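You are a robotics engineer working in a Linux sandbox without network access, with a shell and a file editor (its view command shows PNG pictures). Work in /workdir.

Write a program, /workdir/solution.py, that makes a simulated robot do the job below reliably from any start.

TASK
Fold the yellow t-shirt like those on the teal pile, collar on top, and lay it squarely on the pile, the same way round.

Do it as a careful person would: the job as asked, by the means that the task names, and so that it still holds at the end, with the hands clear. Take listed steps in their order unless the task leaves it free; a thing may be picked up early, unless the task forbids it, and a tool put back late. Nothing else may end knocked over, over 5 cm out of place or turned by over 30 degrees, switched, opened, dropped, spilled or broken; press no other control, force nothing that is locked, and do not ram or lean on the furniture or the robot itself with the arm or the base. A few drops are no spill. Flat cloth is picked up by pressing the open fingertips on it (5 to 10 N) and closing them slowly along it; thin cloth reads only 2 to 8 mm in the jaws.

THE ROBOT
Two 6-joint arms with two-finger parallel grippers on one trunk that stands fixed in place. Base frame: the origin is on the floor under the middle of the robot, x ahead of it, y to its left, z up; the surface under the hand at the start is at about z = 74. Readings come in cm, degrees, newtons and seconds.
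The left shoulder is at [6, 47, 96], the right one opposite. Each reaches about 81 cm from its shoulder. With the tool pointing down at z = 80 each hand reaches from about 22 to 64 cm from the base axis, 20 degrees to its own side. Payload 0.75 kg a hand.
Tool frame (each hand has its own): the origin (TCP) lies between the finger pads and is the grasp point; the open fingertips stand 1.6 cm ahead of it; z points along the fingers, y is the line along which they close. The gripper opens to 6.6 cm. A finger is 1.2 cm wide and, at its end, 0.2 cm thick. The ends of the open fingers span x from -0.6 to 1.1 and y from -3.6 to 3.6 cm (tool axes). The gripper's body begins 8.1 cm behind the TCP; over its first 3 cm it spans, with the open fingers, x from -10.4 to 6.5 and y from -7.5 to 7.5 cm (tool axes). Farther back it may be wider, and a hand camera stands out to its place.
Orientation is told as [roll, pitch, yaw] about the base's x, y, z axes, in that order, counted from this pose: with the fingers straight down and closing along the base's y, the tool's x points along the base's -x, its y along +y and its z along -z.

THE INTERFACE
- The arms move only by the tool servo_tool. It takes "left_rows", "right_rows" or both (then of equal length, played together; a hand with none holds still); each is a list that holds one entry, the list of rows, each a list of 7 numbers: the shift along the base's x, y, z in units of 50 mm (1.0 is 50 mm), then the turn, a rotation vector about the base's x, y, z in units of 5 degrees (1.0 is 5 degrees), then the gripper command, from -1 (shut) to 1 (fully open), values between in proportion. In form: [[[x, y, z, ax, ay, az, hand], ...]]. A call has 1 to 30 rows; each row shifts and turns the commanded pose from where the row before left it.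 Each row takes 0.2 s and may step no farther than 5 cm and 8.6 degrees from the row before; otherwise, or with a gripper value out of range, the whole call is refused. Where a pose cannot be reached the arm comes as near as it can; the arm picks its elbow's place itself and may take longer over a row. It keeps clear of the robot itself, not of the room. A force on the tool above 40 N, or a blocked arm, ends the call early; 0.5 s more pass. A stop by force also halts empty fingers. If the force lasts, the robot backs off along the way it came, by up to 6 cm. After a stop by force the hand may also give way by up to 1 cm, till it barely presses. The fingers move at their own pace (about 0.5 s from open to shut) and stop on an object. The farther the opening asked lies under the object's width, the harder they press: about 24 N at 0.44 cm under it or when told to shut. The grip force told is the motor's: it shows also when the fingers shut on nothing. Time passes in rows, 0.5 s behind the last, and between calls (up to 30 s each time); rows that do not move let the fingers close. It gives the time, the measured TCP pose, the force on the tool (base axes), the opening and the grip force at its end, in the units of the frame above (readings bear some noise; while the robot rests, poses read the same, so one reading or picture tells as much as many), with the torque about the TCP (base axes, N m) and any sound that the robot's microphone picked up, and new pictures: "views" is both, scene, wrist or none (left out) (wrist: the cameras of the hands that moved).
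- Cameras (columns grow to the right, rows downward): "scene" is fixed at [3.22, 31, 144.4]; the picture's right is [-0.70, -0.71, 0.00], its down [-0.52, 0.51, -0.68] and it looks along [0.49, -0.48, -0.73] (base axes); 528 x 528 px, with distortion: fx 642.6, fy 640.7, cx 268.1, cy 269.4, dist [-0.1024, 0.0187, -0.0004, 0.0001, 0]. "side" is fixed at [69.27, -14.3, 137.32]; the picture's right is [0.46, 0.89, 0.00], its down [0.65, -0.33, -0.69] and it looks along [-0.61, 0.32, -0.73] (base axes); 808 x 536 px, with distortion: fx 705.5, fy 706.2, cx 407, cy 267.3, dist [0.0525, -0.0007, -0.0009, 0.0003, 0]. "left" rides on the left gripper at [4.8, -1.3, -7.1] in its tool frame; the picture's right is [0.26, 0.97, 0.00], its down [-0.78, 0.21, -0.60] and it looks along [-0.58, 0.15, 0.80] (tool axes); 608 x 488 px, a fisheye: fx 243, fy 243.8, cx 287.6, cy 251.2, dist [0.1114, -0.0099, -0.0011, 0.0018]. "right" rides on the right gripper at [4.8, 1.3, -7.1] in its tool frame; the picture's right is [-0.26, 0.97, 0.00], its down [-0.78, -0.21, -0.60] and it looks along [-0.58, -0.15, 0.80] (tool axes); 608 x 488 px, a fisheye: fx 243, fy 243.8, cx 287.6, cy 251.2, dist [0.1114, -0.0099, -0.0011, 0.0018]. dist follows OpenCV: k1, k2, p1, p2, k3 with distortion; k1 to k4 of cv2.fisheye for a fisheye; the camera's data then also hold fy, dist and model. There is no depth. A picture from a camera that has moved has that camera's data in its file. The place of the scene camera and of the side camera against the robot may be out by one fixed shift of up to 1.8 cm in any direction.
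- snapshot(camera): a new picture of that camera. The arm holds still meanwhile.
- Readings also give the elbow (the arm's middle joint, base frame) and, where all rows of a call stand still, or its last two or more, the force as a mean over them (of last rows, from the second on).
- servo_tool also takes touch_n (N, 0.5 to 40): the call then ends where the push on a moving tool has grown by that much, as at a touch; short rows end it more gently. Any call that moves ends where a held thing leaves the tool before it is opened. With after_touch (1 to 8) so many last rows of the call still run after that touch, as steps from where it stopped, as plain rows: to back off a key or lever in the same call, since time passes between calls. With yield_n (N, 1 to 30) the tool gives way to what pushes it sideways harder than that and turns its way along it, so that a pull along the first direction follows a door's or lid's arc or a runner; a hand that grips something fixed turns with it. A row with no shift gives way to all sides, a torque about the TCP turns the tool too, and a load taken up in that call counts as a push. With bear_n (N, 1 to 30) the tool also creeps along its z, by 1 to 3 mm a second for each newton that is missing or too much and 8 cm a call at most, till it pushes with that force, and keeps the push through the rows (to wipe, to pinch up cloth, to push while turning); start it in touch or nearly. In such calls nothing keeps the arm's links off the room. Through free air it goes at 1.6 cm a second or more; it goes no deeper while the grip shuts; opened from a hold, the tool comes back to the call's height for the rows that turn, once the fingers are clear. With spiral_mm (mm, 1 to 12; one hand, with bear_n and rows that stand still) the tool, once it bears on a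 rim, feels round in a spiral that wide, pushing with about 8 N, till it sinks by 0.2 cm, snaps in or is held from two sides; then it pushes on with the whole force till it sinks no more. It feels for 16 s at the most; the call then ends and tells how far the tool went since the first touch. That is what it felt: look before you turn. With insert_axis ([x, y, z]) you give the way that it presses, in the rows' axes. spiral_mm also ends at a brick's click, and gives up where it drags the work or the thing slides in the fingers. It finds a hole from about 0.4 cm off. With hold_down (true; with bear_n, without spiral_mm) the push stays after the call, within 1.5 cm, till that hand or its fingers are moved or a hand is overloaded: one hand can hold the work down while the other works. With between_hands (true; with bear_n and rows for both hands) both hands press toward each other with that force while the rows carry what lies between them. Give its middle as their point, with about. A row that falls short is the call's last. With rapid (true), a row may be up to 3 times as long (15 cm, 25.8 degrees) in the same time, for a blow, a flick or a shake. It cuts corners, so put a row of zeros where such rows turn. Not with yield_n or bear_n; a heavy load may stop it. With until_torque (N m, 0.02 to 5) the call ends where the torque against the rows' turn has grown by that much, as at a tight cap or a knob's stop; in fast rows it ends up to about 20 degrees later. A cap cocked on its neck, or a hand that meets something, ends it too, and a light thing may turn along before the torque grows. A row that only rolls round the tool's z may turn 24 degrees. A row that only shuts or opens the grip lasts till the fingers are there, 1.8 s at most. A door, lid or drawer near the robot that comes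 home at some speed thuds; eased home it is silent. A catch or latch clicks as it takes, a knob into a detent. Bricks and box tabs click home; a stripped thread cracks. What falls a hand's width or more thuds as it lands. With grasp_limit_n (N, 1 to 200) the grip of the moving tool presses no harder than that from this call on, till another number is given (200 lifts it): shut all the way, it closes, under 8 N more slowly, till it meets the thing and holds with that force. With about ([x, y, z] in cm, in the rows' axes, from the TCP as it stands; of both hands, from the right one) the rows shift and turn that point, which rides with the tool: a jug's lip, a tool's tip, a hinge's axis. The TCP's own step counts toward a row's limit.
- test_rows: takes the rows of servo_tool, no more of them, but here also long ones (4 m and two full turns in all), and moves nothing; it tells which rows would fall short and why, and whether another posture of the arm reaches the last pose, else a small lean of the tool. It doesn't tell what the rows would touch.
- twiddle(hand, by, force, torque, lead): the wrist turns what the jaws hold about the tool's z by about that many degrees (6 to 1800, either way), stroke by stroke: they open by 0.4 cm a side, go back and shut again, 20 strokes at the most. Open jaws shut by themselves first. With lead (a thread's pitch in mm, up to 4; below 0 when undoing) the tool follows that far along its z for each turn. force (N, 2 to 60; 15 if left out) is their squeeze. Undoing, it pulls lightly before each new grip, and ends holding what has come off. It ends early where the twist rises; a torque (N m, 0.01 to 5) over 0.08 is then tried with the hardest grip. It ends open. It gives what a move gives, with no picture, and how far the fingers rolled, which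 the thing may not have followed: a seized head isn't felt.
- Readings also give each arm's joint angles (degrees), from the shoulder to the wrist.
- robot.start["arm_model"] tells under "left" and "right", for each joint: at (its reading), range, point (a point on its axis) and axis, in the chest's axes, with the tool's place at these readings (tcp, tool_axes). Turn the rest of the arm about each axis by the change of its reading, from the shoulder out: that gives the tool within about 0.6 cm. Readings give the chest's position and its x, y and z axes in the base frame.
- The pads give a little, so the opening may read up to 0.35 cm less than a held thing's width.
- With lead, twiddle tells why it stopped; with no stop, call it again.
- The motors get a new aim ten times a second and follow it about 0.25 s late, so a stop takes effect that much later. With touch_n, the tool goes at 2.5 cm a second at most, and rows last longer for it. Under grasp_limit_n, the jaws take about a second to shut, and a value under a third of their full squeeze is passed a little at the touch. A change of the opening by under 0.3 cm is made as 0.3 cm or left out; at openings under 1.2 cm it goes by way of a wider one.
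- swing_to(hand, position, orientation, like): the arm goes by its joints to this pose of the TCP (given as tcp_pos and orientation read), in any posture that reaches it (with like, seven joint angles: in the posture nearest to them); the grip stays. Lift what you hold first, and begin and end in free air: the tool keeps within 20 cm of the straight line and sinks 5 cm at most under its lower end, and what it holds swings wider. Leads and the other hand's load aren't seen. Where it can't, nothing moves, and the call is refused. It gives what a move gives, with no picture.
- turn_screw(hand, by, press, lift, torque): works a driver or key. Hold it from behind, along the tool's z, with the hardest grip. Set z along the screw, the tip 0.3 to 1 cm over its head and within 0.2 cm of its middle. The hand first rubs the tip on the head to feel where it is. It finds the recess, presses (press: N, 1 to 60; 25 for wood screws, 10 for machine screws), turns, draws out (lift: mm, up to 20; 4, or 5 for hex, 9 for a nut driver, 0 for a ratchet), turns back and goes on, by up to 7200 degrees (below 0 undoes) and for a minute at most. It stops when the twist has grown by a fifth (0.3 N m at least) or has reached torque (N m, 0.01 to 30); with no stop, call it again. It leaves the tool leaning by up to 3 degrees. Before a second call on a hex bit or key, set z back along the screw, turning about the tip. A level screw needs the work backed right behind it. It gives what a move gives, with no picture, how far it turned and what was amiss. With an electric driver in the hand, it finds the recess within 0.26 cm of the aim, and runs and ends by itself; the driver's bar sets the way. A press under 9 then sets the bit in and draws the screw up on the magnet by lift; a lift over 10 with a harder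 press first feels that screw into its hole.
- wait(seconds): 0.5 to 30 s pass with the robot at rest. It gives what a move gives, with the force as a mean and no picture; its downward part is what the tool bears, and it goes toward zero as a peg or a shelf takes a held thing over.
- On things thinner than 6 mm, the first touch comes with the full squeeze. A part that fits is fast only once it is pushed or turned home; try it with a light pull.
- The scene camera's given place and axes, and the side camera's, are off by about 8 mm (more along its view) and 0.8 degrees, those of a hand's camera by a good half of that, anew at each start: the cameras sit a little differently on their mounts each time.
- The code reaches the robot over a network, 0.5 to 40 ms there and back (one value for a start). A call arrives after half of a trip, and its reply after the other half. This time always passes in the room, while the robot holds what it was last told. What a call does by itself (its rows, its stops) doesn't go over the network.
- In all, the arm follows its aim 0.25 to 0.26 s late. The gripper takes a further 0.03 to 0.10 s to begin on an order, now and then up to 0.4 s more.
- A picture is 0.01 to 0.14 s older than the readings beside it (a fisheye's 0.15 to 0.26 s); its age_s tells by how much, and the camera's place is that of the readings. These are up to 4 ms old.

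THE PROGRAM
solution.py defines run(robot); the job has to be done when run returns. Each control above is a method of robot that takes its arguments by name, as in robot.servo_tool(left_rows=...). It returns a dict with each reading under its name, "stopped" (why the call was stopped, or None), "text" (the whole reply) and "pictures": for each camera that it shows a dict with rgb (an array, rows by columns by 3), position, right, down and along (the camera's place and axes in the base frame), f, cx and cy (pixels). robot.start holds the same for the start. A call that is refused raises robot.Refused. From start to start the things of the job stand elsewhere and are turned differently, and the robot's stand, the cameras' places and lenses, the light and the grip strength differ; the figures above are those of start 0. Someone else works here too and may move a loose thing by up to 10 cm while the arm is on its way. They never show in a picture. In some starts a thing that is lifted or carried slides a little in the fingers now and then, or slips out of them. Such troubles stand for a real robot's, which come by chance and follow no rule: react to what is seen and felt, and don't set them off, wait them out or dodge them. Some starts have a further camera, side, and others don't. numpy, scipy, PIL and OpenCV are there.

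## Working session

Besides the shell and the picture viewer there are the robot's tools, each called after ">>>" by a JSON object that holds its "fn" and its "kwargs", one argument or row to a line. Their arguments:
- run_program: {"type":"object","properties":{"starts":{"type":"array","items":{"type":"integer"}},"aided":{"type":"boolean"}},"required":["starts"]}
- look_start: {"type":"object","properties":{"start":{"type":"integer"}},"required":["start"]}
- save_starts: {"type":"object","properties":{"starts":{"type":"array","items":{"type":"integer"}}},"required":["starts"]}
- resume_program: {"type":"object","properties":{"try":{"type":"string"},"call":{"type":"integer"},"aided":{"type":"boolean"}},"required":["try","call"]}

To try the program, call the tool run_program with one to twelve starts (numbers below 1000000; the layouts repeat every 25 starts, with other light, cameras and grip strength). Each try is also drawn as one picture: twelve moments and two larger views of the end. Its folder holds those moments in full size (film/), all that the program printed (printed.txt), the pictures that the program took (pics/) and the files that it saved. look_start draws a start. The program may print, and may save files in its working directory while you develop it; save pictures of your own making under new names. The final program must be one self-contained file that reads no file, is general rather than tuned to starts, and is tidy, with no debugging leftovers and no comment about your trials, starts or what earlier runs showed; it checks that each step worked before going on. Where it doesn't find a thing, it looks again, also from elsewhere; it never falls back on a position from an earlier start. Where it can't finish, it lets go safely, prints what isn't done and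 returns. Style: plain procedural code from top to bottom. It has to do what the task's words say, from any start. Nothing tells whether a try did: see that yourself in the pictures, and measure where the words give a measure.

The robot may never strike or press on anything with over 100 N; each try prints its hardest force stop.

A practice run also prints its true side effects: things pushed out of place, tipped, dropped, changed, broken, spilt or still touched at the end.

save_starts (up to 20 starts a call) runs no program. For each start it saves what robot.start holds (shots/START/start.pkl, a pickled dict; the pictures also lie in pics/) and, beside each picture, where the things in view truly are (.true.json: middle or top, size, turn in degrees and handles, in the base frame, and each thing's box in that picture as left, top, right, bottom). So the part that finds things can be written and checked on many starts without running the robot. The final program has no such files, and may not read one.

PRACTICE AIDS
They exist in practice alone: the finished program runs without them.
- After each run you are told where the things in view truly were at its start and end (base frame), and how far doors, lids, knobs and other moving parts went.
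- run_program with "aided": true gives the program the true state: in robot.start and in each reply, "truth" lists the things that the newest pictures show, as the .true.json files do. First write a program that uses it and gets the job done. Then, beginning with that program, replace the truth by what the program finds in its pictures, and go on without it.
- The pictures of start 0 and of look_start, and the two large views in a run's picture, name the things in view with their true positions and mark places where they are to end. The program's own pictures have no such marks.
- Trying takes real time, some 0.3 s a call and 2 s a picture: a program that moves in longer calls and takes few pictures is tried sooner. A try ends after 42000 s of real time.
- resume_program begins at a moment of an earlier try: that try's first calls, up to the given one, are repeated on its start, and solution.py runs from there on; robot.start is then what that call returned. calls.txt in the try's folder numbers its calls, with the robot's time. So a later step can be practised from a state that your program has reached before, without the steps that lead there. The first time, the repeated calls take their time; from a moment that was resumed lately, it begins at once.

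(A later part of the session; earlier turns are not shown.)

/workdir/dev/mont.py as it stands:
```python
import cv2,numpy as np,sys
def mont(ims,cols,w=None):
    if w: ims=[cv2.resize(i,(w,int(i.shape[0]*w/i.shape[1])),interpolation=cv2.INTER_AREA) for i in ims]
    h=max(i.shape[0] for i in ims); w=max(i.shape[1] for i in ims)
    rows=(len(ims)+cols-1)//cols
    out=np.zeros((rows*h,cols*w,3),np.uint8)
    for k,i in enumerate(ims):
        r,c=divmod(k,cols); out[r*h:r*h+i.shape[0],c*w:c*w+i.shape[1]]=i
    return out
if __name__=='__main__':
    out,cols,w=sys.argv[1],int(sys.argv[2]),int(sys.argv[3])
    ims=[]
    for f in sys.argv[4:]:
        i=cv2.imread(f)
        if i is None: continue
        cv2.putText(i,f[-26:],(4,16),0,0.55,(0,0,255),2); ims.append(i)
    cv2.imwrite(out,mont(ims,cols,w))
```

```bash
cd /workdir; python3 dev/mont.py dev/z.png 4 500 runs/010_start{4,20,21,9,1,15}/top{1,2}.png; for s in 4 20 21 9 1 15; do echo == $s; grep -E "FIT|expected|TEXT|pull " runs/010_start$s/log.txt | cut -c1-200; grep -B2 "truth pulled" runs/010_start$s/log.txt | grep '^#' | cut -c1-170;  done
```

```text
== 4
expected [19.39  2.57 -0.58]
FIT [19.84  2.67  1.59] {-1: array([10.48,  9.52])} 3.337453308049013
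   TEXT right hand out of reach, approached as far as the arm can: row 1 (row 1: the arm would meet the robot's body; short by 1.3 cm and 0.0 degrees)
   TEXT right hand out of reach, approached as far as the arm can: row 5 (row 5: joint 2 at its end (1 is at the shoulder); short by 0.1 cm and 0.0 degrees)
expected [19.84  2.67  1.59]
FIT [20.41  7.57  0.79] {-1: array([14.79, 13.53]), 1: array([11.03,  1.79])} 6.546153574260093
#25 t=25.9 real=170 r n=7 [ 50.2 -18.   78.7 -32.7   0.    0.    0. ] d=[-0.51  0.19 -1.17] dR=[-0.7  1.4  0. ] F=[7.1, 5.7, -2.0] o=0.23 g=31.4  
#25 t=25.9 real=170 l n=7 [ 27.5 -12.8  76.8 -90.   16.5   0.    0. ] d=[ 0.66  0.56 -0.87] dR=[ 1.3  0.1 -0.1] F=[-4.9, 9.0, 1.1] o=0.2 g=16.1  
#46 t=49.4 real=432 l n=4 [50.3 23.8 79.1 33.7 20.   0.   0. ] d=[-0.57  0.17 -1.  ] dR=[0.8 1.3 0.5] F=[-2.0, 0.2, -3.3] o=0.27 g=32.0  
#46 t=49.4 real=432 r n=4 [27.5 18.2 76.8 90.  32.   0.   0. ] d=[ 0.24 -0.68 -1.89] dR=[-1.9  0.7  0.1] F=[2.5, 8.3, -4.0] o=0.0 g=24.2  
== 20
expected [19.91  1.93 -0.67]
FIT [19.98  1.85  0.85] {-1: array([10.08,  9.93])} 3.4892150064969982
expected [19.98  1.85  0.85]
FIT [19.2   2.04 -1.81] {-1: array([8.33, 7.82]), 1: array([ 9.23, 11.94])} 4.461816068158542
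#25 t=25.5 real=167 r n=6 [ 50.8 -18.6  78.7 -33.    0.    0.    0. ] d=[-0.9  -0.04 -1.51] dR=[-1.5  1.8 -0.1] F=[7.5, 4.6, -2.3] o=0.33 g=32.8  
#25 t=25.5 real=167 l n=6 [ 28.3 -12.9  76.6 -60.   16.5   0.    0. ] d=[ 0.5   1.39 -1.24] dR=[1.8 1.1 0.4] F=[-2.2, 8.9, 1.4] o=0.18 g=6.0  
#46 t=47.3 real=439 l n=4 [50.8 22.4 79.1 33.1 20.   0.   0. ] d=[-0.68  0.05 -0.97] dR=[0.6 1.7 0.2] F=[-0.3, 0.3, -3.5] o=0.33 g=32.9  
#46 t=47.3 real=439 r n=4 [29.7 16.7 76.6 60.  30.5  0.   0. ] d=[ 0.19 -0.73 -1.74] dR=[-1.4  0.9 -0.3] F=[3.8, 10.2, -0.7] o=0.18 g=33.3  
== 21
expected [21.1   3.32 -6.71]
FIT [21.39  3.16 -5.09] {-1: array([ 9.67, 10.74])} 3.9698747778759023
   TEXT right hand out of reach, approached as far as the arm can: row 6 (row 6: joint 2 at its end (1 is at the shoulder); short by 0.0 cm and 0.0 degrees)
expected [21.39  3.16 -5.09]
FIT [21.91  8.17 -8.11] {-1: array([14.45, 13.05]), 1: array([7.24, 5.99])} 10.64127707024177
#25 t=25.7 real=140 r n=6 [ 49.5 -20.1  78.6 -39.    0.    0.    0. ] d=[-0.73 -0.02 -1.38] dR=[-1.2  1.5  0.2] F=[7.9, 5.3, -1.9] o=0.46 g=3.6  
#25 t=25.7 real=140 l n=6 [ 27.5 -13.1  76.9 -90.   17.    0.    0. ] d=[ 0.22  1.08 -1.34] dR=[1.7 0.3 0.1] F=[-4.9, 10.5, 0.8] o=0.0 g=10.7  
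#46 t=48.3 real=446 l n=4 [54.  20.3 79.  27.2 20.   0.   0. ] d=[-0.96 -0.03 -1.34] dR=[0.7 1.8 0.3] F=[-1.2, 0.1, -2.9] o=0.37 g=24.8  
#46 t=48.3 real=446 r n=4 [27.4 18.2 76.9 90.  32.5  0.   0. ] d=[ 0.28 -0.93 -2.18] dR=[-2.4  0.2 -0.1] F=[4.2, 10.9, -2.2] o=0.0 g=19.8  
== 9
expected [20.54  2.2  -7.06]
FIT [20.1   2.34 -5.59] {-1: array([10.29, 10.2 ])} 3.886734219517333
expected [20.1   2.34 -5.59]
FIT [19.36  3.45 -5.53] {-1: array([10.68, 11.22]), 1: array([8.73, 8.3 ])} 6.071382893182905
#25 t=26.6 real=168 r n=6 [ 48.8 -21.7  78.7 -39.2   0.    0.    0. ] d=[-0.77  0.2  -1.18] dR=[-0.7  1.4  0.2] F=[7.0, 5.0, -2.5] o=0.32 g=29.0  
#25 t=26.6 real=168 l n=6 [ 28.4 -13.5  76.6 -50.   19.    0.    0. ] d=[ 0.18  1.15 -1.06] dR=[2.1 0.9 0.2] F=[-3.7, 9.5, 1.8] o=0.0 g=22.3  
#46 t=48.0 real=427 l n=4 [52.8 19.4 79.1 26.6 20.   0.   0. ] d=[-0.69  0.17 -1.12] dR=[0.7 1.9 0.4] F=[-1.1, 1.0, -3.6] o=0.46 g=3.3  
#46 t=48.0 real=427 r n=4 [29.9 16.1 76.6 50.  32.5  0.   0. ] d=[ 0.01 -0.97 -1.4 ] dR=[-1.8  0.8 -0.8] F=[2.4, 9.8, 0.4] o=0.28 g=3.6  
== 1
   TEXT left hand out of reach, approached as far as the arm can: row 11 (row 11: the arm can't take that pose from this posture; short by 0.5 cm and 2.0 degrees)
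   TEXT left hand out of reach, approached as far as the arm can: row 1 (row 1: the arm can't take that pose from this posture; short by 2.0 cm and 4.0 degrees)
   TEXT left hand out of reach, approached as far as the arm can: row 1 (row 1: the arm can't take that pose from this posture; short by 2.6 cm and 4.0 degrees)
expected [19.41  2.93 -3.55]
FIT [20.8   4.98 -5.52] {-1: array([12.97,  9.44])} 3.4297733503688903
   TEXT right hand out of reach, approached as far as the arm can: row 3 (row 3: the arm would meet the robot's body; short by 0.4 cm and 0.0 degrees)
expected [20.8   4.98 -5.52]
   TEXT right hand out of reach, approached as far as the arm can: row 1 (row 1: the arm can't take that pose from this posture; short by 4.5 cm and 4.0 degrees)
   TEXT right hand out of reach, approached as far as the arm can: row 1 (row 1: the arm can't take that pose from this posture; short by 2.9 cm and 8.0 degrees)
FIT [ 19.35  -0.47 -11.8 ] {-1: array([7.64, 1.35]), 1: array([11.32, 17.05])} 53.515820578404316
#25 t=27.9 real=182 r n=9 [ 49.2 -19.5  78.8 -35.9   0.    0.    0. ] d=[-0.66 -0.02 -1.2 ] dR=[-1.   1.4  0. ] F=[7.3, 5.6, -1.5] o=0.3 g=32.9  
#25 t=27.9 real=182 l n=9 [ 28.4 -12.7  76.8 -70.   16.    0.    0. ] d=[ 0.31  1.11 -1.28] dR=[1.9 0.6 0.5] F=[-3.7, 9.4, 1.5] o=0.0 g=0.0  
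#46 t=49.8 real=436 l n=4 [53.7 22.4 79.2 26.9 20.   0.   0. ] d=[-0.75  0.13 -1.14] dR=[0.7 2.  0.2] F=[-0.6, 0.9, -2.6] o=0.3 g=33.1  
#46 t=49.8 real=436 r n=4 [29.5 19.3 76.8 70.  37.5  0.   0. ] d=[ 0.35 -0.84 -1.9 ] dR=[-2.1  0.6 -0.3] F=[3.2, 11.3, -0.5] o=0.22 g=7.8  
== 15
   TEXT left hand out of reach, approached as far as the arm can: row 5 (row 5: joint 2 at its end (1 is at the shoulder); short by 0.1 cm and 0.0 degrees)
expected [19.88 -4.77  2.41]
FIT [19.59 -4.67  3.41] {-1: array([7.98, 9.84])} 3.3114275368372335
expected [19.59 -4.67  3.41]
FIT [18.54 -3.07  2.2 ] {-1: array([8.21, 9.94]), 1: array([9.54, 7.82])} 5.869968035620511
#25 t=26.7 real=171 r n=6 [ 51.6 -23.3  78.6 -29.7   0.    0.    0. ] d=[-0.28  0.13 -0.81] dR=[-0.5  0.9  0.2] F=[7.0, 4.6, -1.9] o=0.3 g=32.1  
#25 t=26.7 real=171 l n=6 [ 27.8 -19.6  76.8 -90.   37.    0.    0. ] d=[ 0.45  0.74 -1.44] dR=[2.1 0.4 0.2] F=[0.7, -0.1, 1.4] o=0.27 g=32.7  
#46 t=49.3 real=443 l n=4 [49.3 17.  79.  35.6 20.   0.   0. ] d=[-0.68  0.2  -1.14] dR=[0.8 1.4 0.2] F=[-0.2, 1.0, -2.1] o=0.34 g=33.1  
#46 t=49.3 real=443 r n=4 [27.9 11.  76.8 90.  15.   0.   0. ] d=[ 0.35 -1.1  -1.76] dR=[-2.   0.2 -0.2] F=[4.4, 9.6, -2.6] o=0.38 g=20.5  
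```

View /workdir/dev/z.png

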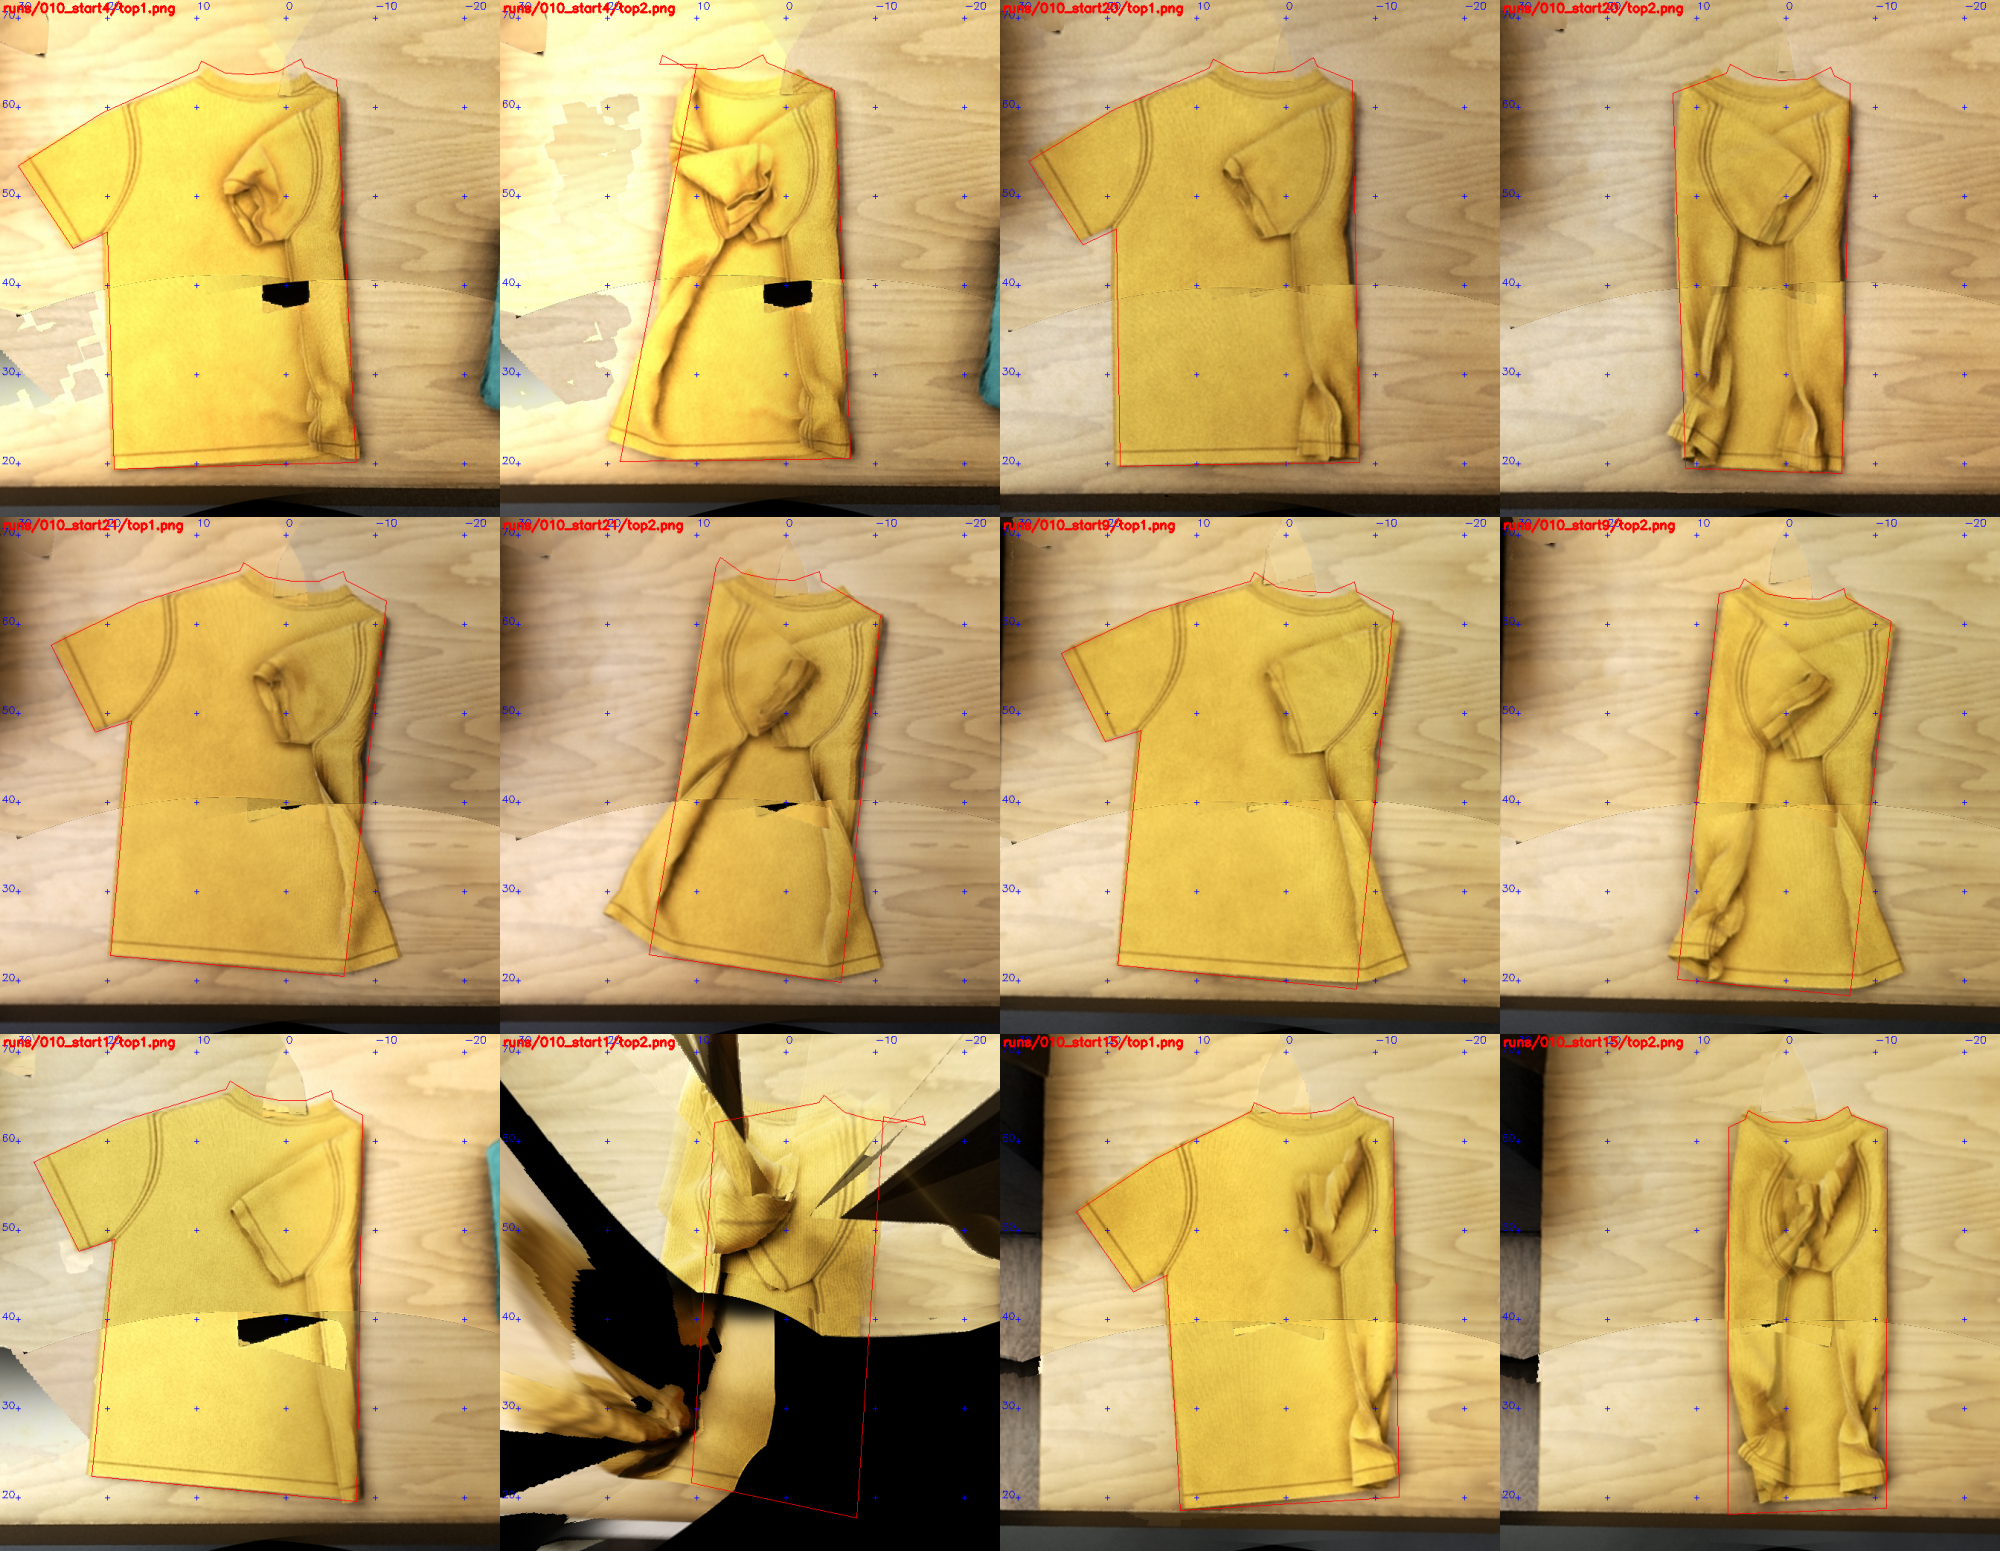

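```bash
cd /workdir && ls && cat src/a_arm.py
```

```text
dev
pics
runs
shots
solution.py
src
start0
"""Fold the yellow t-shirt like those on the teal pile and lay it on the pile.

Lengths are in cm and angles in degrees. A hand's place is seven numbers: the fingertips' x, y, z,
the heading, the lean of the fingers towards it, their tilt along the closing line, and the opening.
"""
import cv2
import numpy as np
from scipy.optimize import least_squares
from scipy.spatial.transform import Rotation

HANDS = ('left', 'right')
SIDE = {'left': 1, 'right': -1}
TABLE = 74.0
FULL_OPENING = 6.6
TIP = 1.6                      # fingertips ahead of the TCP
WRIST = 21.6                   # wrist centre behind the fingertips
WRIST_REACH = 58.0             # of the wrist centre from the shoulder
MOST_LEAN = 48
DOWN = np.diag([-1.0, 1.0, -1.0])
JOINTS = [0, 1, 3, 4, 5, 6]    # the readings that belong to a joint
DROOP = np.array([0.0, 0.45, 0.35, 0.0, 0.0, 0.0])       # a joint settles this far past its command
FRICTION = np.array([0.12, 1.0, 0.55, 0.2, 0.3, 0.0])    # and trails it by this much
# Spread of an arm's flaws: camera turn (3) and shift (3), joint offsets (6), sag of three joints.
FLAW_SPREAD = np.array([0.5] * 3 + [0.4] * 3 + [1.5] * 3 + [3.0] * 3 + [1.0] * 3)


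# ---------------------------------------------------------------- the arms

def turn(vector):
    return Rotation.from_rotvec(vector, degrees=True).as_matrix()


def turn_between(old, new):
    return Rotation.from_matrix(new @ old.T).as_rotvec(degrees=True)


def direction(angle):
    return np.array([np.cos(np.radians(angle)), np.sin(np.radians(angle))])


def bearing(vector):
    return np.degrees(np.arctan2(vector[1], vector[0]))


def read_pose(reading, hand):
    axes = Rotation.from_euler('xyz', reading[hand + '_orientation'], degrees=True).as_matrix() @ DOWN
    return np.array(reading[hand + '_tcp_pos']), axes


def read_joints(reading, hand):
    return np.array(reading[hand + '_joint angles'])[JOINTS]


def make_arm(start, hand):
    model = start['arm_model'][hand]
    chest = np.array(start['chest position'])
    axes = np.array(model['axis'])[JOINTS]
    tcp, tool = read_pose(start, hand)
    return {'at': np.array(model['at'])[JOINTS], 'range': np.array(model['range'])[JOINTS],
            'points': np.array(model['point'])[JOINTS] + chest,
            'axes': axes / np.linalg.norm(axes, axis=1)[:, None], 'tcp': tcp, 'tool': tool,
            'flaws': np.zeros(len(FLAW_SPREAD)), 'trail': np.zeros(6),
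            'place': np.r_[tcp + TIP * tool[:, 2], 0, 0, 0, FULL_OPENING]}


def chain(arm, joints):
    """The TCP, the tool's axes, and for each joint its axis and the TCP's motion per radian."""
    rotation, shift, axes, points = np.eye(3), np.zeros(3), [], []
    for axis, point, step in zip(arm['axes'], arm['points'], turn(arm['axes'] * (joints - arm['at'])[:, None])):
        axes.append(rotation @ axis)
        points.append(rotation @ point + shift)
        shift = shift + rotation @ (point - step @ point)
        rotation = rotation @ step
    tcp = rotation @ arm['tcp'] + shift
    return tcp, rotation @ arm['tool'], np.array(axes), np.cross(axes, tcp - np.array(points))


def joint_error(flaws, motion):
    """How far the joints truly stand from their readings."""
    error = flaws[6:12].copy()
    error[[1, 2, 4]] -= flaws[12:15] * motion[[1, 2, 4], 2] / [50, 30, 20]
    return error


def place_pose(place):
    tool = Rotation.from_euler('ZYX', [place[3], -place[4], place[5]], degrees=True).as_matrix() @ DOWN
    return place[:3] - TIP * tool[:, 2], tool


def joints_for(arm, place, joints):
    """The joint readings, near the given ones, at which the hand truly is at this place."""
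    goal, goal_tool = place_pose(place)
    for _ in range(40):
        tcp, tool, axes, motion = chain(arm, joints)
        miss = np.r_[goal - tcp, 20 * np.radians(turn_between(tool, goal_tool))]
        if np.abs(miss).max() < 0.005:
            break
        slope = np.r_[motion.T, 20 * axes.T]
        step = np.degrees(np.linalg.solve(slope.T @ slope + 0.5 * np.eye(6), slope.T @ miss))
        joints = np.clip(joints + step * min(1, 10 / np.abs(step).max()), *(arm['range'] + [3, -3]).T)
    return joints - joint_error(arm['flaws'], motion)


def fingertips(rig, hand):
    """Where the fingertips truly are."""
    arm, joints = rig[hand], read_joints(rig['now'], hand)
    tcp, tool = chain(arm, joints + joint_error(arm['flaws'], chain(arm, joints)[3]))[:2]
    return tcp + TIP * tool[:, 2]


def stretch(rig, hand, place):
    """How far the wrist is from the shoulder when the hand is at this place."""
    return np.linalg.norm(place[:3] - WRIST * place_pose(place)[1][:, 2] - rig[hand]['points'][1])


def lean_to_reach(rig, hand, place):
    """The place, leaning away from the shoulder as much as the arm needs to get there."""
    place = np.array(place, float)
    away = np.sign(direction(place[3]) @ (place[:2] - rig[hand]['points'][1, :2]))
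    while stretch(rig, hand, place) > WRIST_REACH and away * place[4] < MOST_LEAN:
        place[4] += 0.5 * away
    return place


def grip_command(opening):
    return float(np.clip(2 * opening / FULL_OPENING - 1, -1, 1))


def rows_along(rig, hand, places):
    """Rows that lead the hand from where it is through the places, allowing for droop and friction."""
    arm = rig[hand]
    joints = read_joints(rig['now'], hand)
    tcp, tool = chain(arm, joints - DROOP + FRICTION * arm['trail'])[:2]
    rows = []
    for place in places:
        ahead = joints_for(arm, place, joints)
        arm['trail'] = np.clip(arm['trail'] + (ahead - joints) / 0.3, -1, 1)
        next_tcp, next_tool = chain(arm, ahead - DROOP + FRICTION * arm['trail'])[:2]
        rows.append([*(next_tcp - tcp) / 5, *turn_between(tool, next_tool) / 5, grip_command(place[6])])
        joints, tcp, tool = ahead, next_tcp, next_tool
    arm['place'] = np.array(places[-1])
    return np.array(rows)


def send(rig, rows, **options):
    """Play each hand's rows, splitting those that are too long."""
    sizes = [np.maximum(np.linalg.norm(r[:, :3], axis=1) / 0.98, np.linalg.norm(r[:, 3:6], axis=1) / 1.7)
             for r in rows.values()]
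    parts = np.maximum(np.ceil(np.max(sizes, axis=0)), 1).astype(int)
    rows = {hand: np.repeat(np.c_[r[:, :6] / parts[:, None], r[:, 6]], parts, axis=0) for hand, r in rows.items()}
    for first in range(0, parts.sum(), 30):
        batch = {hand + '_rows': [r[first:first + 30].tolist()] for hand, r in rows.items()}
        rig['now'] = rig['robot'].servo_tool(**batch, **options)
        if rig['now']['stopped']:
            break


def move(rig, paths, pace=4.0, **options):
    """Lead each hand through its list of places, by at most pace cm a row."""
    paths = {hand: np.array([rig[hand]['place'], *path], float) for hand, path in paths.items()}
    legs = np.array([np.diff(path, axis=0) for path in paths.values()])
    sizes = np.maximum(np.linalg.norm(legs[..., :3], axis=2) / pace, np.linalg.norm(legs[..., 3:6], axis=2) / 7.5)
    counts = np.maximum(np.ceil(sizes.max(axis=0)), 1).astype(int)
    rows = {}
    for hand, path in paths.items():
        places = np.concatenate([np.linspace(a, b, n + 1)[1:] for a, b, n in zip(path, path[1:], counts)])
        rows[hand] = rows_along(rig, hand, [lean_to_reach(rig, hand, place) for place in places])
    send(rig, rows, **options)


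def changed(place, **changes):
    """A copy of a place with some of its numbers set anew."""
    place = np.array(place, float)
    for name, value in changes.items():
        place[('x', 'y', 'z', 'heading', 'lean', 'tilt', 'opening').index(name)] = value
    return place
```

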